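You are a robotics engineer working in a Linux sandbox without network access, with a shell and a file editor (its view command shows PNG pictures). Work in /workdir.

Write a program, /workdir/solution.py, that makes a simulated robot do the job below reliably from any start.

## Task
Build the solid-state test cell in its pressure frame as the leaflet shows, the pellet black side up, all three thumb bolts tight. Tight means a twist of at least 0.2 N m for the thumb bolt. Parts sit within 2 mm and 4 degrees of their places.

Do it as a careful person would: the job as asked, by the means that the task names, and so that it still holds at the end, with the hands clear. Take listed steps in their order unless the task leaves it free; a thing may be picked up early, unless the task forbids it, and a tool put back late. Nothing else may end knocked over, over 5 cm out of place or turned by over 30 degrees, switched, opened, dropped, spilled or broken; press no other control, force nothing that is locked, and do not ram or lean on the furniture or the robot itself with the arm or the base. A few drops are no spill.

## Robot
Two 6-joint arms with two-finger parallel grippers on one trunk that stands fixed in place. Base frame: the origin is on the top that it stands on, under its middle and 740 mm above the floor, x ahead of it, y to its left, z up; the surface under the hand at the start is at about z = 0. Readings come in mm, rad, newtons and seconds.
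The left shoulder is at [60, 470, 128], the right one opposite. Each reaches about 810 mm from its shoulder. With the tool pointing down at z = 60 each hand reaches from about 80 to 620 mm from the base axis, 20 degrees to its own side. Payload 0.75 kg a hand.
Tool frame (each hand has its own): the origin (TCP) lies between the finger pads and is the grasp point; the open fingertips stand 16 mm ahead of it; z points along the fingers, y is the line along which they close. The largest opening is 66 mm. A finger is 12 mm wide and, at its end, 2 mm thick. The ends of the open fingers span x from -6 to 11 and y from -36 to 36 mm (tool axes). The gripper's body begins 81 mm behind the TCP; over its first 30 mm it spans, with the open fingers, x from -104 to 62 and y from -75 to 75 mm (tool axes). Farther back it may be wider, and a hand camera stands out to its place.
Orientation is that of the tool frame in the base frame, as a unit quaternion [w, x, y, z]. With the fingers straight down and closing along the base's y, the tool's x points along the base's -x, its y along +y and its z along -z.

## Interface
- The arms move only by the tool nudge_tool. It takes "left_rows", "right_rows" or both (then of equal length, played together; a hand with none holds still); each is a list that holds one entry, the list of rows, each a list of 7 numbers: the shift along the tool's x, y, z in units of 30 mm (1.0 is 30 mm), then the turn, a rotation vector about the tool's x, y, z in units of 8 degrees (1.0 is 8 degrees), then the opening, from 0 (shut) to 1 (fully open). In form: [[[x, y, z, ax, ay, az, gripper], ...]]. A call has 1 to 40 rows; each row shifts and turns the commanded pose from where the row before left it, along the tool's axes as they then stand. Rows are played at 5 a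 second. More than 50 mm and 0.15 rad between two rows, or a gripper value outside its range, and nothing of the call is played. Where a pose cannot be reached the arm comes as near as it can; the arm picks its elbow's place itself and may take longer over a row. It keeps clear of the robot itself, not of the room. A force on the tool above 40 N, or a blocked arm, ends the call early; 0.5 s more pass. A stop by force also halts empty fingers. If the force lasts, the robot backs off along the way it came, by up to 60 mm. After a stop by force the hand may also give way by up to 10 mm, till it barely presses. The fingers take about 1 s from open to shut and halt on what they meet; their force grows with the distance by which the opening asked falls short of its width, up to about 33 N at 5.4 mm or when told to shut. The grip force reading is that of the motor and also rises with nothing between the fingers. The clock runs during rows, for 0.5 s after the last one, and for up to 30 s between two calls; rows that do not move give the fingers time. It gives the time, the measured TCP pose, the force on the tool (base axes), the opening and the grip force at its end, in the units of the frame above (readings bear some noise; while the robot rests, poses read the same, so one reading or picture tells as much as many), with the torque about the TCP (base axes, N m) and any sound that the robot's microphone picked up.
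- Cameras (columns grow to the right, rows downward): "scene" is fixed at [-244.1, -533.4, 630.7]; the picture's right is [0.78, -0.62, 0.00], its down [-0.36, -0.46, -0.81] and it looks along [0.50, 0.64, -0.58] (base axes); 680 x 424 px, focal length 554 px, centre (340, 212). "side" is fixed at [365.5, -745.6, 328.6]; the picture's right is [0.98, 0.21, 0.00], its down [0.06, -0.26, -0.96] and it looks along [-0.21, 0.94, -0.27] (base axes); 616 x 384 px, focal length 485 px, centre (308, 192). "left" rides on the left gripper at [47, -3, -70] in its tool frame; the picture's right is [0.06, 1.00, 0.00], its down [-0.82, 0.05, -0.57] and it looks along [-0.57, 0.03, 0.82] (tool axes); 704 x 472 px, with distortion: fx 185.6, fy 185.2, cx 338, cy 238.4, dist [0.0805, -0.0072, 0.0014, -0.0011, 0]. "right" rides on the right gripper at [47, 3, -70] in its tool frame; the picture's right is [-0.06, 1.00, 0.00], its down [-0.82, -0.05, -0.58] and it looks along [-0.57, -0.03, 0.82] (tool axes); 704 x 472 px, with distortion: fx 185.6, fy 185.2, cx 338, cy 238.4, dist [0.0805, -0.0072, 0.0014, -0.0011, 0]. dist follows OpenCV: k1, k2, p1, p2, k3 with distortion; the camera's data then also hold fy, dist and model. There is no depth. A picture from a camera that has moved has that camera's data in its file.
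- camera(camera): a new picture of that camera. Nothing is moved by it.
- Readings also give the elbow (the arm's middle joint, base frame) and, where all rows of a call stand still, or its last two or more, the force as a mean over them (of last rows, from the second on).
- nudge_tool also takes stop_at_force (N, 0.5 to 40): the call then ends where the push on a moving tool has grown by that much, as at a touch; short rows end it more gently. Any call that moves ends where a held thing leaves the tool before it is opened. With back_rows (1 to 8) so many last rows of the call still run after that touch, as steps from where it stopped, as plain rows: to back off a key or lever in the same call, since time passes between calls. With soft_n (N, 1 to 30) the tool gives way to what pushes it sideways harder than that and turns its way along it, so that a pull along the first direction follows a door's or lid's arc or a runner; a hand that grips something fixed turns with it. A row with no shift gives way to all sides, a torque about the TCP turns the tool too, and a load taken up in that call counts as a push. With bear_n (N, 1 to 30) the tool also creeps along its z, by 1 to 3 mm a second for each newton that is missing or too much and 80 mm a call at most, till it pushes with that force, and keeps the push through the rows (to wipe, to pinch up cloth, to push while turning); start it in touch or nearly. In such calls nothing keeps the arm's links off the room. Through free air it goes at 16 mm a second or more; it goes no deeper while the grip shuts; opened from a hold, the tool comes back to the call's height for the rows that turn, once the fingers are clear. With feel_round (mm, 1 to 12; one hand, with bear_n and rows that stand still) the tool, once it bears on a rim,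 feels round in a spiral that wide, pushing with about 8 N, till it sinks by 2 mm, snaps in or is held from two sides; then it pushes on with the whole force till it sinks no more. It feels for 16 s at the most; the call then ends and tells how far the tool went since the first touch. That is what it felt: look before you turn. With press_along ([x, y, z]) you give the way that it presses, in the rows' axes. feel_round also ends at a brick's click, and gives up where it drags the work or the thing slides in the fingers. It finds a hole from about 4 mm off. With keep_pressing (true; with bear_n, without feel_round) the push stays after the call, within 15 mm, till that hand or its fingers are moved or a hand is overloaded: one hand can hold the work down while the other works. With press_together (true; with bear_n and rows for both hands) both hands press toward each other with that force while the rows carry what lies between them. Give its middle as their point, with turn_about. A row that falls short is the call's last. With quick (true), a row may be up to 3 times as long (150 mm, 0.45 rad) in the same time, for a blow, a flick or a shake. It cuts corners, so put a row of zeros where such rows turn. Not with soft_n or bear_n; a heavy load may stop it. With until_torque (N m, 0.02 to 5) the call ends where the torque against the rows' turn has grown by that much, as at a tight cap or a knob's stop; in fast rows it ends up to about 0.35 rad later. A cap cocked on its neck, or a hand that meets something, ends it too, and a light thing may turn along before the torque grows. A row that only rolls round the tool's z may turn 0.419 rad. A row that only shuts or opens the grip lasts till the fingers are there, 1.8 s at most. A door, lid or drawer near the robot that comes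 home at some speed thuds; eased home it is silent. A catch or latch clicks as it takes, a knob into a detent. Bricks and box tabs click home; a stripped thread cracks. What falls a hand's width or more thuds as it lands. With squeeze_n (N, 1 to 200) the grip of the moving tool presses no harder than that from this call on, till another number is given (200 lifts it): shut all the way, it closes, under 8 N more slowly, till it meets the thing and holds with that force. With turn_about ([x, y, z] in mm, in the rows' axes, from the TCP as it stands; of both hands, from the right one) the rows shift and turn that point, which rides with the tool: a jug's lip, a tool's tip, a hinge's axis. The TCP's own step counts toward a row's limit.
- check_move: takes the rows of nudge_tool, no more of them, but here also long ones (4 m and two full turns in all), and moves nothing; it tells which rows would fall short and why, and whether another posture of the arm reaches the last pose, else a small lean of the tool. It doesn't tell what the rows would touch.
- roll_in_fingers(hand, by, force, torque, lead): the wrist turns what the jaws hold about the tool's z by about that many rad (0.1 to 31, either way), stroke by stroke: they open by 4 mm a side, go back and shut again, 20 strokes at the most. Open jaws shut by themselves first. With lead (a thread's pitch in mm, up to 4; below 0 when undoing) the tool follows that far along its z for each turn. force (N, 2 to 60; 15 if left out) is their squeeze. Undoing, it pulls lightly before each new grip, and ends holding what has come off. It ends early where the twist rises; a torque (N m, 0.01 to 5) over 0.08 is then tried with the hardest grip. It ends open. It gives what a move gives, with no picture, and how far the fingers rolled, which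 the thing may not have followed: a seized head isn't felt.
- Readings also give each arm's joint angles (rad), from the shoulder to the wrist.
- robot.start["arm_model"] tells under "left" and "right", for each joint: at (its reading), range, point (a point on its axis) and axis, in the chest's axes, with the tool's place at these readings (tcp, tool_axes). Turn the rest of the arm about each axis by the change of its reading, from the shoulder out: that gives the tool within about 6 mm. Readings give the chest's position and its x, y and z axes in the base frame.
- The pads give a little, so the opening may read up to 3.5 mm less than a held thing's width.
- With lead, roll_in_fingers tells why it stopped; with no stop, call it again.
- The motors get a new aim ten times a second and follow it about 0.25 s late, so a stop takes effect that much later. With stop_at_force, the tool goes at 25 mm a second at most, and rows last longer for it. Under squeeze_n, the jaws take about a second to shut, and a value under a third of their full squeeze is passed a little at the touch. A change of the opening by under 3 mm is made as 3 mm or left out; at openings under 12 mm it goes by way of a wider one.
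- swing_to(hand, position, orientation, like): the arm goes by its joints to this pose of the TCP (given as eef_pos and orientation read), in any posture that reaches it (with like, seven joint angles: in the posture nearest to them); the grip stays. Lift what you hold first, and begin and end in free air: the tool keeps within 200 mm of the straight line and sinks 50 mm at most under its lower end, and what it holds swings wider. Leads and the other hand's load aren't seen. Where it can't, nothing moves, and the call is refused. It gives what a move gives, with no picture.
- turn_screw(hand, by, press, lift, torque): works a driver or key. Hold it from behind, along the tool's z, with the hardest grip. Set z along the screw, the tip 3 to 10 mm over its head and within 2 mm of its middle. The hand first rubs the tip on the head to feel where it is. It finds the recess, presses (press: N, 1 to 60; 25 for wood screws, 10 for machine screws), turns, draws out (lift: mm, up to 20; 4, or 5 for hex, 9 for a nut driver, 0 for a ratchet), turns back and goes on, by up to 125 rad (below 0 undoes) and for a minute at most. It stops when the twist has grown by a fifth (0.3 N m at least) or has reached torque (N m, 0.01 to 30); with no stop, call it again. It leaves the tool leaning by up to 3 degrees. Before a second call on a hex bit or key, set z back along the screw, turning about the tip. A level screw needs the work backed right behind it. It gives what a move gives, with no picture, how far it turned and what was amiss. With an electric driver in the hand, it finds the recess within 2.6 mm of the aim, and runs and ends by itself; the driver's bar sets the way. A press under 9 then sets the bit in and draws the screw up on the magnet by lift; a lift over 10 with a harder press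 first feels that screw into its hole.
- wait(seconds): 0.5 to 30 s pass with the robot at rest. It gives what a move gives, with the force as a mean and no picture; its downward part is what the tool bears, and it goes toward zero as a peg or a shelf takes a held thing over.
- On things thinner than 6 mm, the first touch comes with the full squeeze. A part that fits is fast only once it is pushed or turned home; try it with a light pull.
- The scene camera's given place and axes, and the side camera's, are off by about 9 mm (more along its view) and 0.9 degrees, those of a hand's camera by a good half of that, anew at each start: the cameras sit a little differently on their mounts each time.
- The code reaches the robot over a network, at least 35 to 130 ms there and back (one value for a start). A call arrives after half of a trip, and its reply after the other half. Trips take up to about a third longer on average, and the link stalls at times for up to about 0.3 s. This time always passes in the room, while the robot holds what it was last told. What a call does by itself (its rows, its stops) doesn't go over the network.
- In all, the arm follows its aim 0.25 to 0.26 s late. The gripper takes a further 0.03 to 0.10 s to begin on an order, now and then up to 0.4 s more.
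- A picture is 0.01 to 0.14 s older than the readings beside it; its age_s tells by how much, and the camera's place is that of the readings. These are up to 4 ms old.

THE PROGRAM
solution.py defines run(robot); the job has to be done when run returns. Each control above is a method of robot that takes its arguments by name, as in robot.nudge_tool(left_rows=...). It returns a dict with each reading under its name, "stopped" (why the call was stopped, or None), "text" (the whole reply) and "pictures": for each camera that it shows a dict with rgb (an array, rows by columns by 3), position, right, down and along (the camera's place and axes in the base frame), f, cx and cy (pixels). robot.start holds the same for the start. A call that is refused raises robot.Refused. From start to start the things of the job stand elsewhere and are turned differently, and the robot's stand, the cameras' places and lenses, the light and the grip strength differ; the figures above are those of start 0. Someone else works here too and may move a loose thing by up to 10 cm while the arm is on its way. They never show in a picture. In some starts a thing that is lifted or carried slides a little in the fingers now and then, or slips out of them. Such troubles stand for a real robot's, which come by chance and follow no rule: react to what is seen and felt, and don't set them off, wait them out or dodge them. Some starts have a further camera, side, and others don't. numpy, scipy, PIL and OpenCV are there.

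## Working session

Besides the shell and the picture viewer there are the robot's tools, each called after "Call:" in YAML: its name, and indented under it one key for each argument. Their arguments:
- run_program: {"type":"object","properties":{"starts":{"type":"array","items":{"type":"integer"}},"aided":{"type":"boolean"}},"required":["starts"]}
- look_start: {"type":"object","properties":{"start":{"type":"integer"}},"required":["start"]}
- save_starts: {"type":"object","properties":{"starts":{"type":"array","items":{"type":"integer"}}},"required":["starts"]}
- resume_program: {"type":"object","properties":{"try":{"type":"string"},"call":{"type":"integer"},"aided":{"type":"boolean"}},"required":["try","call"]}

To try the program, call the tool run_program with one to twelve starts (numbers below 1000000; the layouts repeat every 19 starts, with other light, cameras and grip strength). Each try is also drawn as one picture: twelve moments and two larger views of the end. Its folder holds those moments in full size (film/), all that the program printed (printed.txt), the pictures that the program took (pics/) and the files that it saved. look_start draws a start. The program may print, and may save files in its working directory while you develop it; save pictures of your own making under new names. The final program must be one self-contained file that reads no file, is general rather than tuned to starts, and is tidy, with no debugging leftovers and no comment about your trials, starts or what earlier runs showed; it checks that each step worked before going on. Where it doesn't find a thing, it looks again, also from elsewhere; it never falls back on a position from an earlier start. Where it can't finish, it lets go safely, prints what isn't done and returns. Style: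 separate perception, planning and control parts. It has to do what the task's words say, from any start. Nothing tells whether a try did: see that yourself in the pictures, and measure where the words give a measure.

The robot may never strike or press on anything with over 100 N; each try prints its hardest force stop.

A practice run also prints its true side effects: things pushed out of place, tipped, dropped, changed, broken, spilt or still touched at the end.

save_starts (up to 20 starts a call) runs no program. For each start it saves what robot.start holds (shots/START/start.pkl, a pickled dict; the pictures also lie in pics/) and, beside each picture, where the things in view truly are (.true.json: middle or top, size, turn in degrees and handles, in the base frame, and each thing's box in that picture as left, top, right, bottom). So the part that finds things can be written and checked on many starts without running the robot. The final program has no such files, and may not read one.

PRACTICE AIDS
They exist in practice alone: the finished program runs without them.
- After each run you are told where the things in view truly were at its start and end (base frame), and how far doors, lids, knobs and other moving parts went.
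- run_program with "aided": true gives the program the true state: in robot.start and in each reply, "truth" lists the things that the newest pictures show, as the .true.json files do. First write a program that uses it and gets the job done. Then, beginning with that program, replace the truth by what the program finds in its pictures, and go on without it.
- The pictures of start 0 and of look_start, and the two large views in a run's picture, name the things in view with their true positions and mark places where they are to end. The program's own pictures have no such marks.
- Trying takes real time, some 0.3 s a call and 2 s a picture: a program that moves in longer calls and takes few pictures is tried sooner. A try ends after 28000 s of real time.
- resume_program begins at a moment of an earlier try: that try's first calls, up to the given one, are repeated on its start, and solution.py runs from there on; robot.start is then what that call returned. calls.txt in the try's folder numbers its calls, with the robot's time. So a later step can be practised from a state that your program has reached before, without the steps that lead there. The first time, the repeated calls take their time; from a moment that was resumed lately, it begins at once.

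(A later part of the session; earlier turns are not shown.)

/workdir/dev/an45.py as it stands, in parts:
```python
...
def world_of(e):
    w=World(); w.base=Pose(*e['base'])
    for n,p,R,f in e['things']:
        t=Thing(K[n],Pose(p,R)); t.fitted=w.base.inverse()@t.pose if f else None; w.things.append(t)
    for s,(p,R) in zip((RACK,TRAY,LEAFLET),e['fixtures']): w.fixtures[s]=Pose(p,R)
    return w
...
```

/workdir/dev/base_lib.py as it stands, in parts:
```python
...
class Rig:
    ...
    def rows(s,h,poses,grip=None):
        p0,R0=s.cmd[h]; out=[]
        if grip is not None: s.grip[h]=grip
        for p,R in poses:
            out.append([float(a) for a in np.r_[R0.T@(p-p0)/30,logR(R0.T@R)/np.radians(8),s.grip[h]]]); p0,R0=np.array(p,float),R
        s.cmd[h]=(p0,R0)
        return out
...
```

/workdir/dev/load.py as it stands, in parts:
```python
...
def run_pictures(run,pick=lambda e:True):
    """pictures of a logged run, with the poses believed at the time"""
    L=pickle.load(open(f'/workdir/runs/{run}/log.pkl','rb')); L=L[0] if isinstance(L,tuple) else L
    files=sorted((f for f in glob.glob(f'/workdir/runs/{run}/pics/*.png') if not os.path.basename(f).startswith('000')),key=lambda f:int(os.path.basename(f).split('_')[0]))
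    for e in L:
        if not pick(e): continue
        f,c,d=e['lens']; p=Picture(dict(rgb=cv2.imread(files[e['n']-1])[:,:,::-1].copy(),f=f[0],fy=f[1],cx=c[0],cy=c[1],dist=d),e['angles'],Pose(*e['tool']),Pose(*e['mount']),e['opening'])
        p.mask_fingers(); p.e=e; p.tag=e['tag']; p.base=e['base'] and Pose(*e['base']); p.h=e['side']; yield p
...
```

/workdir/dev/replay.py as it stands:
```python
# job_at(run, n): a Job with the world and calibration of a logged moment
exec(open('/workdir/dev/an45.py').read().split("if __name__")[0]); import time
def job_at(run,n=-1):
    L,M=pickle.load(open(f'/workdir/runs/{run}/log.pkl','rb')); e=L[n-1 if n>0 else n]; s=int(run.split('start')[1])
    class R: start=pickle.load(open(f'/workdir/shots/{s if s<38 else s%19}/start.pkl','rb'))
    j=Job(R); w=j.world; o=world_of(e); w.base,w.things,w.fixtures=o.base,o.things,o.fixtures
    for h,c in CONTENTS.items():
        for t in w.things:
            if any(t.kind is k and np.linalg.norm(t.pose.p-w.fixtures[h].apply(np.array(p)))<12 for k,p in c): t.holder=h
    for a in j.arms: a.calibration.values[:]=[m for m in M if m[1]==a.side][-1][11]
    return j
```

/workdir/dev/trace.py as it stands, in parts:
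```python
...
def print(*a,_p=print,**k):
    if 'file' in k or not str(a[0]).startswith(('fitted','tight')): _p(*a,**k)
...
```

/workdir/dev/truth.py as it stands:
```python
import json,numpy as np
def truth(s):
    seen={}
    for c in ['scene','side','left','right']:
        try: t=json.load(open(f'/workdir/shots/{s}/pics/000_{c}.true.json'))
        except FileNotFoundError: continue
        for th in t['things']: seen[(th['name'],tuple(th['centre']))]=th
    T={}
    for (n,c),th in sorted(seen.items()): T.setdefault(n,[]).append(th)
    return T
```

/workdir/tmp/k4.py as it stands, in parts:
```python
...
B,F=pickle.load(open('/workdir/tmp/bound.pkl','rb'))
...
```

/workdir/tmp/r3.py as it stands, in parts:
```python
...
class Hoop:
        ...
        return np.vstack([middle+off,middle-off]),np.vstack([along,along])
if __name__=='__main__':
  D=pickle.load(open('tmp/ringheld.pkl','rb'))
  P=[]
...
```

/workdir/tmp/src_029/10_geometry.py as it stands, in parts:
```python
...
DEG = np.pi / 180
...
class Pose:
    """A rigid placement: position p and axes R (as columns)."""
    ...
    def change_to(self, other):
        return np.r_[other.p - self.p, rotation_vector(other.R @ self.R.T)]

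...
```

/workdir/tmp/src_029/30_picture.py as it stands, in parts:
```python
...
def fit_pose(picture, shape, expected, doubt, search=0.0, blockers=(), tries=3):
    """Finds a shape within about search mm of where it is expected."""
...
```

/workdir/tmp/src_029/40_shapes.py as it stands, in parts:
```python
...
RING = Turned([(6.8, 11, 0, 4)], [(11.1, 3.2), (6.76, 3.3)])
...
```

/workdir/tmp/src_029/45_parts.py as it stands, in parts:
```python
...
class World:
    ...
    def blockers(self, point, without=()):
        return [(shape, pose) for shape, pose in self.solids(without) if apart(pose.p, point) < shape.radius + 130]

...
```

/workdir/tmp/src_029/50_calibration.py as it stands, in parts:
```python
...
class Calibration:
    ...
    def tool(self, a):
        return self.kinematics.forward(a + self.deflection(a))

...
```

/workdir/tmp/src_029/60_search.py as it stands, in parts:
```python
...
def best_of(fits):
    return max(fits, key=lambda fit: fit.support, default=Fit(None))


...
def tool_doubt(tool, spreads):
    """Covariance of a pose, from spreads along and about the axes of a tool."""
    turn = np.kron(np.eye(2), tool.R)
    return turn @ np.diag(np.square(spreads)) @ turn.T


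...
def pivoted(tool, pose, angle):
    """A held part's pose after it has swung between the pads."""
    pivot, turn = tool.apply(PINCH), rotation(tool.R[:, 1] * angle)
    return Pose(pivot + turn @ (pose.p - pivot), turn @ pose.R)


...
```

```bash
cd /workdir; cat > tmp/r4.py <<'E'
exec(open('/workdir/tmp/r3.py').read().split("if __name__")[0])
D=pickle.load(open('tmp/ringheld.pkl','rb')); H=Hoop(6.8,11,4,1.2); rows=[]
for run in sorted({d[0] for d in D}):
    ds={d[1]:d for d in D if d[0]==run}
    for p in run_pictures(run,lambda e:e['n'] in ds):
        d=ds[p.e['n']]; ex=p.tool@Pose(*d[4]); w=world_of(p.e); k=K[p.e['hold'][0]]; th=[t for t in w.things if t.kind is k][0]
        bl=w.blockers(ex.p,[th])
        f=fit_pose(p,H,ex,tool_doubt(p.tool,[1,.8,.7,.012,.012,.012]),3.0,bl)
        o=fit_pose(p,RING,ex,tool_doubt(p.tool,[1,.8,.7,.012,.012,.012]),3.0,bl)
        g=best_of(fit_pose(p,H,pivoted(p.tool,ex,a),tool_doubt(p.tool,[.4,1,.4,.02,.08,.012]),0.8,bl) for a in(0,-.1,.1))
        c=ex.change_to(f.pose); e=ex.change_to(g.pose); oc=ex.change_to(o.pose)
        r=np.r_[ex.p[2],f.support,f.points,p.tool.R.T@c[:3],g.support,p.tool.R.T@e[:3],(p.tool.R.T@e[3:])[1]/DEG,o.support,p.tool.R.T@oc[:3]]
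        rows.append((k.name[:5],ex.p[2],r))
        if f.support<0.8 or abs(r[10])>4 or np.abs(r[3:6]).max()>1: print(run,p.e['n'],k.name[:5],d[3],r)
for name,lo,hi in(('lower',0,45),('lower',45,70),('lower',70,200),('upper',0,70),('upper',70,86),('upper',86,200)):
    R=np.array([r for n,z,r in rows if n==name and lo<z<=hi]); print(name,lo,hi,len(R),np.median(R,0)); print('      sd',np.median(np.abs(R-np.median(R,0)),0)*1.5)
E
python3 tmp/r4.py
```

```text
027_start76 54 lower 3 [37.06  0.    0.    0.    0.    0.    0.    0.    0.    0.    0.    0.91  0.26  0.13  0.03]
027_start77 54 lower 3 [38.77  0.    0.    0.    0.    0.    0.98  0.31  0.27 -0.13  7.36  0.68  0.32  0.31  0.29]
027_start77 81 upper 1 [56.94  0.2  66.   -2.28  0.57 -0.36  0.22 -1.08  0.53 -0.34 -5.19  0.2   1.07 -1.18  0.2 ]
027_start80 54 lower 3 [40.43  0.96 13.   -0.2  -0.   -0.12  0.99 -0.46  0.01 -0.15 -4.71  0.99  0.25 -0.06  0.11]
027_start80 87 upper 1 [57.94  0.14 68.    1.86 -2.23  0.63  0.14  1.12 -2.32  0.41  6.31  0.07  1.56 -0.88  0.32]
027_start80 94 upper 1 [57.56  0.13 66.   -2.97  0.01 -1.04  0.12  0.73 -0.63 -0.03  3.7   0.17 -3.02  0.19 -0.97]
027_start80 103 upper 3 [79.65  0.66 55.   -0.13  0.19  0.08  0.68 -0.13  0.23  0.02 -0.39  0.8   0.04  0.11 -0.01]
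027_start83 58 lower 3 [37.57  0.    0.    0.    0.    0.    0.93  0.26 -0.09 -0.23  5.06  0.95  0.45 -0.04  0.04]
027_start85 99 upper 1 [57.7   0.15 70.   -0.39 -2.75 -0.11  0.17  1.1  -2.34 -0.01 12.5   0.14  0.18  1.48  0.24]
027_start85 108 upper 3 [79.54  0.76 64.   -0.95 -0.14  0.56  0.78 -0.77 -0.13  0.25  1.72  0.96 -0.85 -0.08  0.45]
027_start86 54 lower 3 [37.61  0.    0.    0.    0.    0.    0.94  0.4  -0.07 -0.04  4.98  0.89  0.69 -0.1   0.04]
027_start86 79 upper 3 [79.46  0.7  65.   -0.16 -0.09 -0.25  0.8  -0.91  0.05 -0.55 -9.72  0.72 -0.13  0.02  0.02]
027_start87 54 lower 3 [37.9   0.    0.    0.    0.    0.    0.78  0.24  0.19 -0.13  4.52  0.88 -0.05  0.2  -0.37]
027_start88 58 lower 1 [57.73  0.99 65.    0.18  0.04 -1.5   0.98 -0.08  0.06 -0.99 -1.12  0.74  0.18  0.09 -1.05]
027_start88 59 lower 2 [82.    0.93 65.    0.23  0.03 -1.51  0.94 -0.25  0.08 -0.65 -4.35  0.71 -0.03  0.04  0.28]
027_start88 60 lower 3 [37.43  0.    0.    0.    0.    0.    0.93  0.29  0.14 -0.05  7.28  0.9   0.15  0.03 -0.12]
027_start89 56 lower 1 [58.11  0.22 66.    0.11  0.1   0.09  0.26  0.04  0.35  0.32 -2.39  0.22  0.6   0.19  0.03]
027_start89 67 lower 3 [39.92  0.96 15.   -0.82  0.08  0.12  0.99 -0.38  0.12 -0.02  5.39  0.96 -0.28  0.24  0.11]
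027_start89 92 upper 3 [80.18  0.79 65.   -0.45 -0.15  0.55  0.83 -0.79 -0.15 -0.66 -9.    0.78 -0.    0.01 -0.15]
027_start93 79 lower 3 [37.56  0.    0.    0.    0.    0.    0.    0.    0.    0.    0.    0.84  1.39 -0.01  0.33]
028_start106 56 lower 3 [40.33  0.97 13.    0.04  0.3   0.07  0.99 -0.29  0.12 -0.05 -4.88  0.76  0.79  0.35 -0.09]
028_start107 58 lower 3 [40.2   0.95 14.    0.07  0.03 -0.1   0.98 -0.21  0.1  -0.14 -6.29  0.99  0.32  0.09 -0.02]
028_start107 83 upper 3 [80.02  0.9  67.   -0.11  0.15 -1.04  0.87 -0.32  0.1  -0.51 -0.59  0.83 -0.    0.18 -0.88]
028_start110 85 upper 3 [78.76  0.79 66.   -0.4  -0.08  0.04  0.8  -0.07 -0.1  -0.44  2.29  0.86 -0.44 -0.04  0.22]
028_start78 85 upper 3 [78.92  0.74 66.   -0.46 -0.03  0.35  0.73 -0.17 -0.2  -0.25  2.99  0.89 -0.03 -0.06 -0.15]
028_start79 60 lower 3 [39.31  0.86 14.   -0.22  0.12 -0.03  0.92  0.31  0.08 -0.09  6.66  0.88  0.43  0.02  0.09]
028_start79 86 upper 3 [80.18  0.72 65.   -0.06  0.08 -0.07  0.71 -0.06  0.08 -0.05 -0.08  0.8   0.02  0.11  0.03]
028_start82 52 lower 3 [40.03  0.98 13.   -0.25  0.07 -0.02  0.99  0.32  0.16  0.    6.38  0.99  0.53  0.21 -0.04]
028_start82 83 upper 3 [80.61  0.79 65.   -0.05 -0.21 -0.61  0.79 -0.1  -0.21 -0.46 -0.08  0.79 -0.12 -0.1  -0.25]
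028_start90 54 lower 3 [38.21  0.    0.    0.    0.    0.    0.98  0.31 -0.09 -0.1   3.21  0.99  0.7  -0.19  0.07]
028_start94 83 upper 3 [80.31  0.82 65.    0.49 -0.01 -1.11  0.76  0.17  0.03 -0.46 -1.21  0.71  0.2  -0.1  -0.47]
029_start101 52 lower 3 [39.35  0.99 23.    0.03  0.25 -0.48  1.   -0.43  0.26 -0.12 -6.06  0.74  0.26  0.15 -0.41]
029_start111 54 lower 3 [38.87  0.98 16.    0.04  0.09 -0.01  0.99  0.46  0.05 -0.23  5.35  0.99  0.51 -0.06  0.04]
029_start111 79 upper 3 [79.71  0.8  65.   -0.51  0.13  0.41  0.82 -0.27  0.08 -0.02  1.58  0.85 -0.23 -0.03  0.17]
029_start124 58 lower 3 [38.26  0.57 15.    0.14 -0.2   0.1   0.96  0.6  -0.54  0.15  2.18  0.96  1.06 -0.65  0.25]
029_start126 58 lower 3 [39.54  0.96 14.   -0.11  0.11 -0.02  1.   -0.36  0.07 -0.05 -5.71  0.91  0.12  0.09  0.08]
029_start129 58 lower 3 [39.15  0.96 15.   -0.13 -0.14 -0.25  0.99 -0.49 -0.1  -0.18 -4.68  0.86  0.54 -0.01  0.  ]
029_start95 83 upper 3 [80.13  0.84 65.   -0.13 -0.09 -0.78  0.9  -0.66 -0.07 -0.15 -5.31  0.85  0.1  -0.01 -0.6 ]
029_start98 66 lower 3 [ 60.41   0.62  33.    -2.88   0.44  -0.77   0.71  -1.06  -0.1   -0.96 -14.83   0.78  -2.67   0.38  -0.72]
029_start98 67 lower 4 [58.26  0.59 27.   -1.27  0.03  0.25  0.66 -0.58  0.11 -0.29  4.37  0.68 -0.27 -0.12  0.03]
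029_start98 68 lower 5 [57.5   0.65 26.   -1.51  0.06  0.18  0.65 -0.97  0.07 -0.3   3.2   0.67 -0.52 -0.1  -0.25]
029_start98 69 lower 6 [56.96  0.7  32.   -1.61  0.3  -0.55  0.72 -0.99  0.59 -0.44  4.5   0.71 -0.73  0.24 -0.32]
029_start98 183 lower 1 [94.26  0.65 64.   -0.2   0.11 -0.63  0.86 -0.82  0.36 -0.6  -7.88  0.6   0.27  0.27 -0.2 ]
029_start98 184 lower 2 [82.71  0.66 64.   -0.23  0.03 -0.4   0.87 -0.82  0.36 -0.6  -8.15  0.63  0.29  0.31 -0.19]
029_start98 185 lower 3 [60.24  0.57 33.    0.54  0.24  0.53  0.69  1.06  0.16  0.78  6.27  0.66 -1.6   0.81 -0.73]
029_start99 54 lower 3 [39.66  0.83 24.   -0.09  0.07 -0.3   0.94 -0.51  0.11 -0.32 -6.12  0.76  0.29  0.32 -0.37]
029_start99 81 upper 1 [56.52  0.56 66.    0.29  0.3  -0.21  0.68  0.19 -0.02  0.13 -1.05  0.44  0.31 -0.56 -0.5 ]
029_start99 82 upper 2 [98.13  0.6  66.    0.08  0.4   0.06  0.63  0.11  0.22  0.07 -0.27  0.57 -0.11 -0.33 -0.47]
029_start99 83 upper 3 [80.31  0.63 66.    0.32 -0.61 -0.47  0.66 -0.19 -0.57  0.1  -1.09  0.65 -0.12 -0.53  0.08]
lower 0 45 34 [39.13  0.96 14.5   0.    0.03 -0.02  0.99 -0.02  0.04 -0.09  0.7   0.9   0.44  0.02  0.04]
      sd [0.99 0.05 2.25 0.13 0.07 0.13 0.01 0.49 0.08 0.08 6.48 0.09 0.36 0.15 0.1 ]
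lower 45 70 42 [57.8   0.99 65.   -0.    0.02 -0.25  0.99  0.01  0.01 -0.32  0.04  0.62  0.18  0.01 -0.14]
      sd [1.33 0.01 1.5  0.18 0.09 0.27 0.01 0.16 0.1  0.19 1.4  0.06 0.31 0.09 0.26]
lower 70 200 38 [82.64  0.99 65.    0.05  0.02 -0.36  0.99 -0.02  0.01 -0.32 -0.36  0.7   0.26  0.02 -0.18]
      sd [1.14 0.02 0.   0.14 0.07 0.22 0.02 0.16 0.09 0.21 1.   0.09 0.19 0.07 0.26]
upper 0 70 35 [57.41  0.99 65.   -0.01  0.01 -0.33  0.99  0.   -0.01 -0.28 -0.08  0.65  0.21 -0.02 -0.19]
      sd [1.03 0.01 1.5  0.16 0.14 0.26 0.01 0.19 0.15 0.27 1.08 0.08 0.15 0.07 0.17]
upper 70 86 39 [80.08  0.86 65.   -0.16 -0.01 -0.13  0.87 -0.13 -0.01 -0.21 -0.04  0.81 -0.02  0.01 -0.15]
      sd [0.86 0.09 1.5  0.45 0.12 0.57 0.08 0.22 0.11 0.26 1.57 0.07 0.16 0.08 0.26]
upper 86 200 31 [98.83  0.96 65.    0.04  0.03 -0.31  0.97  0.    0.04 -0.3  -0.5   0.67  0.24 -0.01 -0.07]
      sd [1.05 0.02 1.5  0.15 0.13 0.25 0.02 0.2  0.13 0.15 0.7  0.09 0.24 0.12 0.27]
```

```bash
cd /workdir; grep -n -A22 'TAKE lower seal' runs/029_start104/notes.txt | cut -c1-420 | head -50; grep -h 'feed 26' runs/02[6789]_start*/notes.txt | cut -c1-330 | awk '{print substr($0,1,260)}' | head -60
```

```text
78: 499 TAKE lower seal ring right 4 [248.51, 71.18, 22.0] 0
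79- 504   loose #67 [0.2, -0.31, -0.08] 1.0 65 [-0.4, 0.93, 0.57]
80- 515   floor -1.04 9.0
81- 517   loose #68 [0.93, 2.72, 0.08] 0.91 65 
82- 524   loose #69 [-0.33, 0.28, 0.13] 0.82 52 
83- 527   held #70 [-0.04, -0.21, 0.04] [-0.11, 0.07, 0.01] 0.57 52 z 63.8
84- 527   hold [3.48, 0.02, 16.08] 21.8 2.7
85- 533   held #71 [0.18, 0.02, -0.08] [-0.0, -0.13, 0.0] 0.62 52 z 81.87
86- 533   base #71 [-0.27, -0.68, 0.29, 0.04]
87- 533   fitted steel piston [-0.14, 0.22, 27.24] 0.21 0.86 53
88- 561 STOP stopped (right hand): the held thing left the tool; the commanded pose is now the measured one
89- 561 RECOVER the right arm was stopped: stopped (right hand): the held thing left the tool; the commanded pose is now the measured one
90- 586   base #74 [0.19, 0.15, 0.19, 0.02]
91- 586   fitted steel piston [-0.27, 0.45, 27.23] 0.01 0.65 107
92- 586   fitted lower seal ring [-0.54, 2.7, 39.3] 0.07 0.42 34
93- 586   base #74 [0.24, -0.16, 0.35, -0.01]
94- 586   fitted steel piston [0.63, 0.69, 27.37] 0.05 0.76 102
95- 586   fitted lower seal ring [-0.66, 1.83, 39.47] 0.08 0.4 33
96- 586   base #74 [-0.92, 0.56, 0.1, -0.04]
97- 586   fitted steel piston [0.48, 0.84, 27.12] 0.08 0.57 95
98- 586   fitted lower seal ring [-4.61, -0.43, 39.04] 0.07 0.27 39
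99- 586 SEAT lower seal ring False
100- 605   search 98 14.0 0.02 [224.94, -49.6, 0.0]
--
114: 801 TAKE lower seal ring right 4 [249.31, 73.88, 22.0] 0
115- 807   loose #110 [-1.74, -3.32, -0.01] 0.34 65 [-0.13, -0.02, -0.32]
116- 807 RECOVER the lower seal ring is not where it was
117- 833   search 98 14.0 0.98 [286.41, 130.35, 0.0]
118- 833   search 11 4 0.0 [293.89, -30.06, 0.0]
119- 833   search 11 4 0.01 [180.98, -70.44, 21.0]
120- 833   search 11 4 0.0 [248.65, 73.94, 14.0]
121- 909   search 98 14.0 0.98 [286.12, 130.5, 0.0]
122- 909   search 11 4 0.49 [620.91, -629.57, 0.0]
123- 909   search 11 4 0.01 [112.1, -108.38, 21.0]
124- 909   search 11 4 0.0 [250.11, -343.6, 27.0]
125- 909   search 11 4 0.0 [248.7, 73.95, 14.0]
126- 995   search 98 14.0 0.97 [285.78, 130.55, 0.0]
127- 995   search 11 4 0.46 [620.8, -626.36, 0.0]
128- 995   search 11 4 0.01 [178.08, -73.94, 21.0]
129- 995   search 11 4 0.0 [251.9, -342.52, 27.0]
130- 995   search 11 4 0.0 [248.73, 73.91, 14.0]
131- 995 RECOVER the lower seal ring can't be found
132:1020 TAKE lower seal ring right 4 [249.31, 73.88, 22.0] 0
133-1025   loose #146 [-2.01, 0.08, 0.04] 0.41 65 [-0.44, -0.03, -0.32]
134-1025 RECOVER the lower seal ring is not where it was
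135-1052   search 98 14.0 0.98 [286.25, 130.47, 0.0]
136-1052   search 11 4 0.0 [293.61, -30.14, 0.0]
137-1052   search 11 4 0.01 [180.35, -70.12, 21.0]
138-1052   search 11 4 0.0 [248.54, 74.52, 14.0]
139-1128   search 98 14.0 0.98 [286.09, 130.67, 0.0]
 335   feed 26.0 30 end -27.0(-0.4,0.1)6N | 3.6(1.0,0.6)0 3.5(0.8,0.5)-1 3.3(0.4,0.7)-0 3.3(0.7,-0.1)-1 3.3(0.7,-0.1)-0 3.3(0.6,-0.1)-1 3.3(0.6,-0.1)-1 3.3(0.6,-0.1)-0 2.2(-0.4,-0.4)1 0.6(-0.7,0.2)-0 -0.8(-0.5,-0.3)-0 -2.3(-0.4,0.1)1 -4.0(-0.2,-0.1)1 -5.7(-0.5
 361   feed 26.0 35 end -27.4(-0.2,-0.6)6N | 3.7(0.3,0.2)-1 2.1(-0.7,-0.5)0 1.5(-0.3,-0.0)0 0.7(-0.3,0.1)0 -0.8(0.2,-0.6)0 -2.0(-0.1,-0.5)2 -2.0(0.3,-0.6)1 -3.3(-0.7,-0.2)2 -3.3(-0.4,0.1)0 -4.3(0.1,-1.1)2 -5.2(-0.1,-0.9)1 -5.8(-0.1,-0.6)1 -6.4(0.0,-0.2)1 -6.9(
 341   feed 26.0 24 end -24.4(-0.2,0.3)7N | 0.8(-2.6,0.3)1 1.3(-2.5,0.2)-1 2.1(-1.0,0.8)-1 2.2(-0.6,1.7)-1 1.9(0.5,0.4)-0 1.9(0.6,0.0)-0 1.8(0.5,-0.0)-0 1.8(0.5,-0.0)1 -0.4(-0.2,-0.2)1 -3.0(-0.4,-0.5)0 -4.8(0.0,-0.4)1 -6.9(-0.1,-0.5)2 -7.1(0.2,0.1)0 -8.7(-0.3,
 307   feed 26.0 24 end -26.1(0.1,0.1)7N | 3.4(-0.4,-0.0)2 1.4(-0.0,0.3)-1 1.3(0.2,-0.1)0 -1.0(-0.6,1.0)1 -1.3(-0.0,0.2)0 -3.5(-0.4,0.1)1 -4.9(-0.1,0.4)0 -6.1(0.3,-0.1)1 -6.7(-0.3,0.9)-0 -6.8(-0.0,-0.1)-0 -9.8(-1.0,2.1)-0 -10.6(-0.2,0.2)1 -14.7(-0.5,0.3)1 -17.
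 383   feed 26.0 30 end -28.6(0.6,-0.1)5N | 4.7(1.8,-0.5)0 3.2(1.0,-0.4)1 3.1(0.6,0.3)-1 3.0(0.6,0.5)-0 3.3(0.2,0.3)-1 2.0(0.2,-0.8)-0 1.3(0.5,-0.7)0 0.9(1.5,-0.2)0 -1.9(0.2,0.8)1 -3.3(0.2,0.4)2 -3.5(0.2,0.3)0 -5.3(-0.3,0.5)1 -5.4(0.1,-0.2)1 -7.4(-0.4,-0.2)1 -
 557   feed 26.0 42 end -26.1(-0.2,-0.1)5N | 1.3(0.7,-1.3)0 1.4(0.3,-0.6)-1 1.6(0.4,-0.2)-0 3.0(0.7,0.9)-0 3.0(0.4,0.8)-1 3.1(0.4,0.9)-1 3.1(0.4,0.9)-0 3.2(0.4,1.0)-1 3.1(0.3,0.1)0 3.0(-0.7,0.4)0 1.3(-1.0,-0.9)1 -0.2(-0.5,-0.6)1 -0.8(0.5,-0.0)-0 -0.9(0.6,0.3)-
 330   feed 26.0 29 end -27.4(0.2,-0.3)7N | 4.9(1.5,0.2)1 1.5(1.2,0.8)-0 3.4(1.2,-0.5)-1 2.5(0.3,0.6)1 3.1(0.1,1.2)-1 3.1(0.8,-0.0)-0 1.0(0.4,0.7)0 5.8(1.3,-1.1)-1 2.1(0.4,0.6)0 0.4(0.9,-0.2)1 -2.6(0.3,0.4)0 -3.1(0.8,-0.6)2 -3.8(0.7,-0.2)0 -6.1(0.6,0.2)1 -6.4(
 348   feed 26.0 29 end -27.5(-0.1,-0.6)4N | 4.1(0.0,0.5)1 4.0(0.0,0.5)0 3.0(0.0,0.2)1 0.9(-0.4,-0.6)-0 0.9(-0.4,-0.8)-0 -0.7(-0.3,-0.5)0 -0.9(-0.4,-0.4)0 -1.9(0.4,-0.0)2 -3.0(-0.4,0.2)0 -3.4(-0.3,0.4)0 -4.0(0.0,-0.2)1 -4.2(-0.0,-0.4)2 -5.3(0.1,-0.3)2 -5.4(0.0
 378   feed 26.0 32 end -26.2(-0.3,-0.2)5N | 3.7(-1.3,-0.9)1 2.6(-0.9,-0.3)-0 2.6(-0.9,-0.3)1 2.5(-0.0,-1.5)-1 2.4(0.7,-0.7)-1 2.4(0.7,-0.7)0 2.4(0.7,-0.7)0 2.7(-0.6,0.7)0 2.1(-0.4,-0.1)-0 1.9(-0.3,-0.4)0 -0.2(-0.9,1.3)1 -0.8(-0.1,0.2)-0 -1.7(-0.2,0.5)1 -2.8(0
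 440   feed 26.0 34 end -25.1(0.2,0.1)7N | 1.6(0.5,1.2)1 1.3(0.1,0.5)0 1.4(-0.6,1.2)-2 1.9(-0.6,1.4)-2 3.6(0.1,0.4)-0 3.2(-0.2,-0.0)0 1.3(-0.6,1.1)0 1.1(-0.2,0.2)0 0.2(-0.2,0.3)0 0.1(-0.2,0.3)1 -0.2(-0.2,0.4)1 -3.2(-0.3,0.8)1 -4.0(-0.3,0.7)0 -4.5(-0.1,-0.1)2 -
 361   feed 26.0 17 end -25.0(-0.0,-1.1)6N | 3.2(-0.0,0.0)1 0.8(-0.3,0.5)1 -0.8(-0.2,0.1)0 -3.2(-0.3,0.8)-0 -5.1(-0.0,0.4)1 -7.5(-0.3,0.3)-0 -7.6(-0.4,0.6)0 -11.6(-0.5,1.1)0 -13.5(-0.1,0.2)-0 -17.5(-0.0,0.5)0 -19.9(0.2,-0.0)1 -20.9(-0.0,0.5)0 -21.0(0.1,0.2)-1 
 509   feed 26.0 34 end -27.2(-0.4,-0.1)8N | 4.4(0.3,0.3)1 4.3(0.1,0.7)-0 1.9(-0.2,0.4)1 2.6(-0.2,0.5)-0 2.7(0.5,-0.4)0 2.8(0.5,-0.1)-1 2.8(0.5,-0.1)-0 2.9(0.5,-0.1)-0 1.7(0.4,0.2)1 1.9(-0.2,-0.6)1 0.0(-0.2,0.8)0 -1.2(-0.3,1.1)-0 -1.4(-0.5,-0.0)0 -2.7(-0.9,0.4
 350   feed 26.0 23 end -25.4(0.1,0.2)5N | 6.0(0.7,0.1)2 2.7(0.5,0.3)0 2.7(0.3,-0.2)-0 0.6(-0.1,0.3)1 -1.7(-0.0,0.5)-1 -3.5(-0.1,0.7)-1 -1.7(-0.4,1.2)-1 -5.3(-0.6,1.7)0 -6.9(-0.3,1.5)-0 -7.7(-0.1,0.2)0 -8.8(-0.1,0.3)0 -9.9(-0.2,0.4)1 -10.4(-0.2,0.4)1 -12.6(-0.
 374   feed 26.0 22 end -25.4(0.0,-0.5)5N | 2.9(-0.3,-0.1)0 1.6(-0.3,-0.2)0 1.6(-0.2,0.5)1 -0.5(0.1,-0.5)0 -1.7(0.2,-0.4)1 -2.2(0.5,0.9)0 -2.3(0.4,0.8)1 -3.6(0.2,-0.4)2 -4.6(0.2,-0.5)1 -6.3(-0.2,-0.1)1 -8.4(-0.2,0.0)-0 -11.4(0.3,0.2)2 -13.9(-0.2,0.0)2 -16.4(-0
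 381   feed 26.0 28 end -24.9(0.1,0.0)6N | 3.0(0.9,0.9)0 2.1(0.7,-0.1)-0 2.1(-0.0,-0.1)-0 0.9(-0.1,0.1)-0 -0.9(-0.0,0.2)0 -1.9(-0.1,0.2)-1 -2.4(-0.1,0.1)2 -2.4(-0.1,0.1)2 -4.3(-0.4,1.5)1 -5.1(-0.2,0.5)1 -5.6(-0.1,0.6)0 -6.2(-0.1,0.4)1 -6.2(-0.1,0.4)1 -8.4(0.1,
 403   feed 26.0 35 end -26.0(0.6,-0.6)5N | 3.8(0.6,-0.9)1 1.5(0.1,0.3)-0 1.6(0.7,-0.8)0 0.5(-0.5,1.6)1 -0.2(-0.7,-0.1)-0 -0.4(0.1,-0.8)0 -2.1(0.2,0.2)0 -2.1(0.1,0.3)-0 -3.1(-0.2,-0.2)1 -3.1(-0.3,-0.2)1 -4.5(-0.1,0.6)1 -4.8(0.6,-0.3)0 -5.8(0.2,-0.2)1 -5.8(-0.1
 365   feed 26.0 31 end -24.2(-0.2,0.3)5N | 3.3(1.3,0.6)0 2.4(1.2,-0.3)0 2.3(0.5,0.6)-1 3.1(-0.7,0.1)-1 3.5(-0.2,-0.4)0 2.5(0.1,-1.0)0 2.6(-0.4,0.9)-1 2.9(0.5,-1.2)0 2.7(0.4,-0.9)-1 1.4(0.2,0.5)1 -0.8(0.0,0.6)1 -0.9(0.1,-0.2)0 -2.9(-0.2,0.8)2 -4.0(0.1,-0.3)1 -
 355   feed 26.0 31 end -25.9(0.7,-0.0)6N | 3.5(2.2,-0.3)0 2.5(0.9,0.2)0 2.7(0.6,0.8)-1 3.0(1.1,-0.2)0 2.7(1.1,-0.5)1 1.8(0.2,0.2)-0 0.3(0.2,0.4)-0 0.1(0.4,-0.7)0 -1.6(0.2,0.6)-0 -2.9(0.1,0.8)1 -3.0(0.7,-0.3)0 -4.5(0.6,0.2)0 -5.6(0.4,-0.2)1 -6.5(0.5,-0.3)1 -7.
 382   feed 26.0 33 end -26.2(0.1,-0.2)9N | 3.7(0.5,-0.4)1 3.1(0.5,-0.4)0 3.6(-0.1,1.0)-0 3.1(0.4,-0.3)0 3.4(-0.0,1.3)-0 3.5(0.3,0.1)-0 2.9(0.6,-0.4)1 2.1(0.6,-0.2)1 2.1(0.6,-0.2)-1 0.9(0.5,-0.2)1 -2.0(0.0,0.9)-0 -2.1(0.5,-0.3)1 -2.9(0.4,-0.4)2 -3.5(0.3,-0.1)1
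 330   feed 26.0 24 end -25.1(0.1,-0.1)5N | 3.8(0.1,-0.2)1 2.5(0.4,0.0)1 0.4(0.1,0.2)-0 -1.3(0.9,-0.5)2 -2.0(0.1,-0.4)1 -2.1(0.1,-0.3)1 -5.0(-0.5,1.4)1 -5.8(-0.0,1.1)0 -7.7(0.1,-0.1)-0 -8.1(0.2,-0.4)0 -8.2(0.2,-0.4)-0 -11.6(-0.3,1.2)-0 -15.0(0.4,0.1)1 -15.9(0.
 501   feed 26.0 30 end -25.1(-0.3,0.1)5N | 3.5(-0.4,0.2)1 3.3(-0.0,-1.1)0 3.2(-0.2,0.0)0 1.7(0.4,0.0)0 1.3(0.3,0.4)1 1.0(0.3,0.3)1 -0.0(0.3,0.6)0 -1.5(-0.4,0.7)-0 -2.1(-0.2,0.1)0 -3.0(-0.1,-0.1)1 -3.2(-0.1,-0.2)1 -5.0(-0.4,1.1)0 -5.2(-0.3,0.8)1 -7.0(0.2,0.7)1
 344   feed 26.0 36 end -26.9(0.6,0.1)4N | 3.4(1.2,1.3)0 1.4(-0.3,1.5)0 1.7(-0.5,1.4)-1 2.0(0.5,-0.7)-0 3.1(0.2,-0.1)-1 1.7(0.2,1.1)-0 1.7(0.5,-0.5)1 0.8(0.1,0.4)1 0.6(0.1,0.5)0 -0.4(-0.1,1.1)1 -0.5(-0.2,1.2)1 -0.7(0.0,0.8)1 -1.6(-0.0,0.9)2 -2.0(-0.1,1.1)2 -2.
 383   feed 26.0 31 end -25.9(0.5,-0.9)5N | 2.6(0.7,1.0)1 2.5(0.6,0.8)-1 2.6(0.6,0.8)-1 2.7(0.6,0.8)-0 2.7(0.6,0.7)-0 2.7(0.6,0.7)-0 2.8(-0.8,-0.2)0 2.8(-0.8,-0.3)-0 1.3(0.2,-0.8)0 1.1(0.6,-0.2)0 -0.6(0.4,0.4)-0 -2.2(0.1,-0.7)0 -2.3(0.4,-0.4)1 -3.5(0.2,-0.2)0 
 328   feed 26.0 31 end -26.0(-0.5,0.3)5N | 3.7(0.4,0.9)1 2.6(0.5,0.2)-1 1.8(0.5,0.3)-0 2.4(0.6,-0.1)0 2.8(0.5,-0.0)-1 3.0(0.4,0.3)-1 3.0(0.4,0.2)0 3.3(0.3,0.0)1 3.2(-0.6,-0.3)-0 -0.4(-1.3,1.3)0 -1.1(0.2,0.0)-0 -3.0(-0.8,0.8)-0 -3.1(-1.1,1.0)0 -3.8(-0.3,0.1)0 
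 338   feed 26.0 33 end -25.5(-0.6,0.2)5N | 5.5(-0.2,-0.3)-0 2.8(-0.3,0.4)0 1.7(0.2,-0.1)-0 1.2(0.2,-0.0)0 1.0(0.1,0.2)1 -1.3(-0.3,1.6)2 -2.1(0.2,0.2)-1 -2.1(0.2,0.2)0 -4.1(-0.2,0.4)1 -5.6(0.2,-0.2)1 -6.0(0.3,-0.2)-1 -6.0(0.2,-0.2)-0 -8.9(0.1,0.3)0 -10.0(-0.0,
 373   feed 26.0 38 end -25.1(-0.1,0.5)5N | 4.1(0.4,-0.5)0 3.3(-0.6,0.6)1 3.3(-0.2,0.6)0 3.0(0.4,-0.1)1 2.6(0.5,-0.4)-0 2.7(0.5,-0.4)-0 3.0(0.5,-0.3)-1 3.0(0.5,-0.3)1 1.7(-0.8,0.2)0 1.5(-0.4,0.1)1 -0.4(-0.4,0.6)1 -0.5(0.0,0.8)0 -1.4(-0.0,0.9)0 -1.7(-0.0,1.0)2 
 344   feed 26.0 32 end -26.3(0.1,-0.5)6N | 2.9(0.1,-0.2)0 1.5(-0.5,0.5)0 1.0(0.0,-0.6)0 0.8(0.2,-0.2)0 -0.5(0.2,-0.1)1 -0.6(0.2,-0.1)1 -1.6(-0.1,0.2)1 -2.1(-0.0,0.1)2 -2.7(-0.3,0.6)2 -4.5(-0.6,0.5)-0 -4.8(0.5,-0.1)-0 -5.3(0.5,0.1)0 -5.5(0.4,0.2)0 -7.0(0.3,0.4
 364   feed 26.0 24 end -26.9(0.4,-0.5)8N | 3.4(1.8,1.1)2 2.4(1.3,-0.2)0 2.0(0.1,1.0)-1 3.0(0.2,0.4)-1 3.4(-0.1,0.1)-0 1.7(-0.2,0.5)-0 1.5(0.1,-0.2)1 -1.3(-0.4,0.7)-0 -2.9(0.0,-0.2)1 -3.5(-0.2,0.1)1 -5.3(0.1,0.3)0 -5.4(0.1,0.4)1 -7.6(-0.0,0.7)-0 -7.7(-1.0,0.7)
 361   feed 26.0 27 end -26.1(0.2,-0.4)4N | 2.6(0.6,-0.8)2 1.4(1.2,-0.7)-0 2.2(0.5,-0.6)-0 2.7(-0.1,-0.7)-0 3.0(0.3,0.8)0 2.4(-0.1,0.9)0 2.3(-0.5,-0.5)-1 2.4(-0.5,-0.4)-0 2.2(-0.1,0.5)0 -0.4(-0.0,-1.1)1 -1.4(0.3,0.3)2 -1.5(0.4,0.5)1 -3.1(0.0,-0.8)1 -4.1(-0.1,-
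 382   feed 26.0 33 end -25.7(-0.1,0.5)6N | 2.3(-1.1,0.9)1 2.4(-1.3,0.6)0 2.3(-0.7,-0.8)1 2.3(-0.7,-0.8)-0 2.3(-0.7,-0.7)2 2.5(-0.8,-0.0)0 2.4(-0.1,0.6)-1 2.5(-0.1,0.6)-0 2.1(-0.2,-0.2)-0 0.5(-0.7,1.3)1 -1.0(-0.0,0.5)0 -1.6(-0.1,0.4)1 -3.4(-0.4,0.4)1 -4.6(-0.2
 397   feed 26.0 31 end -25.7(0.1,-0.2)5N | 3.8(0.2,0.1)1 2.4(-0.2,0.3)1 2.3(0.3,-1.2)1 0.4(0.2,0.2)1 -0.5(-0.2,0.4)0 -0.5(-0.0,-0.0)-0 -0.9(0.1,0.2)2 -1.8(0.0,0.5)2 -1.9(-0.0,0.5)1 -2.3(0.2,-0.1)3 -5.4(-0.0,0.6)1 -6.9(-0.1,-0.2)1 -8.7(-0.2,-0.1)1 -11.5(0.0,0.
 338   feed 26.0 50 end -24.4(-0.4,-0.1)5N | 3.8(1.4,0.5)0 2.1(-0.4,0.3)0 2.1(-0.1,-0.6)-1 2.0(0.1,-1.0)-0 2.0(0.1,-1.0)0 2.0(-0.0,-1.0)-0 1.6(0.8,-0.6)0 2.0(-0.6,0.5)-0 2.2(-0.1,0.3)0 2.0(-0.1,0.6)1 0.2(-0.3,1.0)1 0.1(-0.3,1.1)1 -0.7(-0.4,1.1)3 -0.8(-0.5,1.1)
 337   feed 26.0 33 end -26.0(-0.5,0.8)5N | 3.4(0.7,-0.6)2 1.9(-0.3,1.0)1 2.0(-0.1,0.1)-1 1.3(0.3,-0.3)1 0.8(0.2,-0.1)1 -0.6(-0.0,0.5)-0 -0.6(0.3,-0.1)1 -1.2(0.2,0.1)0 -1.4(0.2,0.1)0 -1.7(0.2,0.2)1 -3.4(-0.1,0.8)2 -5.0(-0.2,0.9)2 -5.9(-0.1,0.4)2 -7.6(-0.5,-0.0
 477   feed 26.0 15 end -6.2(0.2,0.2)5N | 3.2(-1.4,-1.0)0 3.4(0.7,-0.7)0 2.0(0.3,0.4)1 4.3(0.5,-1.1)-0 2.5(0.2,-0.2)0 1.7(0.3,0.4)1 1.4(0.3,0.3)0 -1.6(-0.2,1.4)1 -3.9(-0.5,2.0)1 -4.3(0.3,-0.2)2 -5.7(-0.3,1.3)3 -5.9(0.0,1.1)2 -6.0(0.3,0.3)4 -6.2(0.2,0.2)5 -6.2(
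 496   feed 26.0 18 end -8.7(-0.5,0.1)5N | 4.3(-0.2,-0.1)-2 2.6(1.6,0.7)0 2.5(-0.1,0.5)0 2.7(-0.0,-0.1)-0 0.4(-0.1,0.1)0 -0.5(0.2,-0.6)1 -1.6(-0.2,0.3)0 -1.7(-0.9,0.1)0 -4.2(-0.6,1.9)1 -4.7(-0.2,0.6)1 -4.9(0.5,-0.4)1 -6.5(-0.7,0.8)2 -7.0(-0.6,0.6)1 -7.0(-0.5,0
 511   feed 26.0 14 end -10.3(0.1,0.6)6N | 1.7(-0.5,1.3)-1 2.5(-1.6,-0.4)0 2.6(-0.3,-0.2)0 -1.5(-0.4,0.9)0 -1.6(0.2,0.2)2 -1.8(-0.6,0.1)2 -5.7(-1.5,2.0)1 -8.3(-0.1,1.1)0 -9.4(0.0,0.8)2 -9.5(0.1,0.4)4 -9.5(0.1,0.4)4 -10.2(0.2,0.4)6 -10.2(0.2,0.4)4 -10.3(0.1,0.6
 534   feed 26.0 24 end -11.0(0.1,0.2)5N | -0.1(-0.2,-0.3)-2 2.3(-0.3,-0.5)-0 2.4(-0.3,-0.5)-1 2.4(-0.3,-0.5)0 2.4(-0.3,-0.5)-0 2.4(-0.3,-0.5)-0 2.3(-0.2,-0.8)1 2.5(-0.2,-0.7)1 2.4(-0.3,-0.4)-0 2.1(0.0,-0.4)1 -0.7(-0.1,2.0)1 -3.1(-0.2,1.5)1 -3.8(0.3,1.1)2 -3.8
1257   feed 26.0 16 end -4.6(-0.0,0.3)4N | 3.7(-0.0,1.6)2 2.5(0.1,1.6)1 1.0(0.1,2.1)-1 1.5(-0.0,0.6)-2 1.6(-0.0,0.5)-1 1.8(0.0,0.5)-0 1.9(0.2,0.6)-0 2.0(0.2,0.7)-1 1.6(0.5,-0.3)1 0.1(0.3,0.5)0 -1.4(0.1,0.9)-0 -2.5(0.4,0.3)1 -2.8(0.4,0.3)1 -4.1(0.1,0.2)1 -4.4(0
 380   feed 26.0 29 end -25.5(-0.1,-0.5)6N | 1.6(0.3,-0.8)2 1.7(-0.3,-0.8)-0 3.1(-0.2,-0.5)-2 3.3(0.4,1.3)2 2.5(0.8,0.3)0 2.3(-0.4,0.3)0 2.3(-0.3,0.6)-0 2.2(-0.3,0.5)-1 0.4(0.1,-1.0)-1 0.3(0.3,-0.5)0 -2.1(-0.4,-1.7)2 -3.0(0.8,-0.6)2 -4.8(0.2,-0.7)-0 -5.1(0.3,-
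```

```bash
cd /workdir; cat tmp/k4.py | head -40; cat dev/plancheck.py; python3 -c "
import pickle;B=pickle.load(open('tmp/bound.pkl','rb'));print(type(B),len(B),[ (type(b),len(b)) for b in B[:3]])"
```

```text
exec(open('/workdir/dev/replay.py').read())
j=job_at('029_start125'); a=j.arms[1]; k=a.kinematics
B,F=pickle.load(open('/workdir/tmp/bound.pkl','rb'))
Bp=np.array([b[0] for b in B])-at_height(k.shoulder,0); BR=np.array([b[1] for b in B])
wr=Bp-k.hand*BR[:,:,2]; m=(np.hypot(wr[:,0],wr[:,1])>135); Bp,BR=Bp[m],BR[m]; print(m.sum())
S=np.linspace(0,1,15)[:,None]
def caps(x):
    return [(np.array([x[2],-x[3],x[4]]),np.array([x[2],x[3],x[4]]),x[5]),(np.array([x[6],0,x[7]]),np.array([x[8],0,x[9]]),x[10]),(np.array([x[11],0,x[12]]),np.array([x[11],0,x[12]]),x[13]),
            (np.array([0,-x[14],x[15]]),np.array([0,x[14],x[15]]),x[16]),(np.array([0,0,x[17]]),np.array([0,0,-200.]),x[18])]
def dist(x,p,R):
    out=[]
    for A,Bq,r in caps(x):
        pts=p[:,None]+np.einsum('nij,kj->nki',R,A+(Bq-A)*S)
        out.append((np.sqrt(pts[...,0]**2+pts[...,1]**2+np.maximum(0,pts[...,2]-x[0])**2)).min(1)-r)
    return np.array(out)
x0=np.array([90,40, 0,55,-85,135, -80,-110,-20,-110,125, 50,-75,110, 40,-20,115, -100,130.])
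best=None
for t in range(4):
    r=least_squares(lambda x:dist(x,Bp,BR).min(0),x0+np.random.default_rng(t).normal(0,6,len(x0))*(t>0),loss="soft_l1",max_nfev=80,bounds=(x0-45,x0+45))
    if best is None or r.cost<best.cost: best=r
x=best.x; np.set_printoptions(precision=1); print(x); d=dist(x,Bp,BR); w=d.argmin(0)
for i in range(5):
    if (w==i).any(): print(i,(w==i).sum(),np.percentile(d.min(0)[w==i],[0,5,25,50,75,95,100]))
exec(open('/workdir/dev/load.py').read()); exec(open('/workdir/dev/truth.py').read()); import time
NAMES={'white insulator cup':Kinds.cup,'steel piston':Kinds.steel_piston,'cell body':Kinds.body,'steel jacket':Kinds.jacket,'brass piston':Kinds.brass_piston,'black insulator cap':Kinds.cap,'pressure plate':Kinds.plate}
def seeded(s):
    class R: start=pickle.load(open(f'/workdir/shots/{s}/start.pkl','rb'))
    j=Job(R); w=j.world; T=truth(s); T2=truth((s+19)%38)
    for n in T2:
        if len(T.get(n,[]))<len(T2[n]): T[n]=T2[n]
    t=T['pressure frame base'][0]; w.move_base(Pose(t['centre'],rot_z(t['yaw']*DEG)))
    for n,k in NAMES.items():
        t=T[n][0]; Rz=rot_z(t['yaw']*DEG); w.things.append(Thing(k,Pose(at_height(t['centre']+(Rz@[0,-11.25,0] if k is Kinds.plate else np.zeros(3)),0),Rz)))
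    ry=rot_z(T['spacer sleeve'][0]['yaw']*DEG); ty=rot_z(T['cell pellet'][0]['yaw']*DEG)
    w.fixtures[RACK]=Pose(at_height(np.mean([t['centre'] for t in T['spacer sleeve']],0)+ry@[0,25,0],0),ry); w.fixtures[TRAY]=Pose(at_height(T['cell pellet'][0]['centre']+ty@[21.5,0,0],0),ty)
    for h,c in CONTENTS.items(): w.things+=[Thing(k,w.fixtures[h]@Pose(p),h) for k,p in c]
    try: l=pickle.load(open('/workdir/tmp/leaflets.pkl','rb'))[s%19]; w.fixtures[LEAFLET]=Pose(*l)
    except Exception: pass
    return j
if __name__=='__main__':
  for s in map(int,sys.argv[1:]):
    j=seeded(s); w=j.world; j.put_far_places_first(); out=[]; t0=time.time()
    class F:
        def take(self,g):
            self.g=g; a=g.arm; t=gripping(g.kind,g.thing.pose,g.yaw,g.lean).shifted(UP*lift_off(g.kind))
            if a.planner.route(a.planner.parking,t,OPEN) is None: out.append('NOWAY')
        def set_down(self,arm,place,*a): self.g.thing.pose=place; out.append('F%s%d>'%(arm.side[0],round(self.g.lean/DEG)))
        def insert(self,t,spot): g=t.grip; g.thing.fitted=Pose(at_height(spot,g.kind.seat)); w.move_base(w.base); out.append('%s:%s%d'%(g.kind.name.split()[-1][:4],g.arm.side[0],round(g.lean/DEG)))
        def rake(self,r): self.take(r.grip); r.part.pose=r.part.pose.shifted(-r.pull*heading(r.yaw)); out.append('RAKE%s(%d,%d,%d,yaw%d)'%(r.grip.arm.side[0],r.grip.kind.tips,round(r.slant/DEG),r.pull,r.yaw/DEG))
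    j.fitter=F()
    for k,p in j.to_fit:
        try: j.fit(k,p) or j.fit(k,p) or j.fit(k,p)
        except Trouble as e:
            out.append(k.name.upper()+':NONE'); th=[t for t in w.things if t.kind is k and t.fitted is None][0]; th.fitted=Pose(at_height(p,k.seat)); w.move_base(w.base)
    for b in w.fitted(BOLT):
        st=plan_strokes(j.arms,w,b); out.append('T%s%d/%d'%(st.arm.side[0],round(st.lean/DEG),round((st.first-st.last)/DEG)) if st else 'T:NONE')
    print(s,'L' if LEAFLET in w.fixtures else '-',' '.join(out),'%.0fs'%(time.time()-t0),flush=True)
<class 'tuple'> 2 [(<class 'list'>, 813), (<class 'list'>, 34508)]
```

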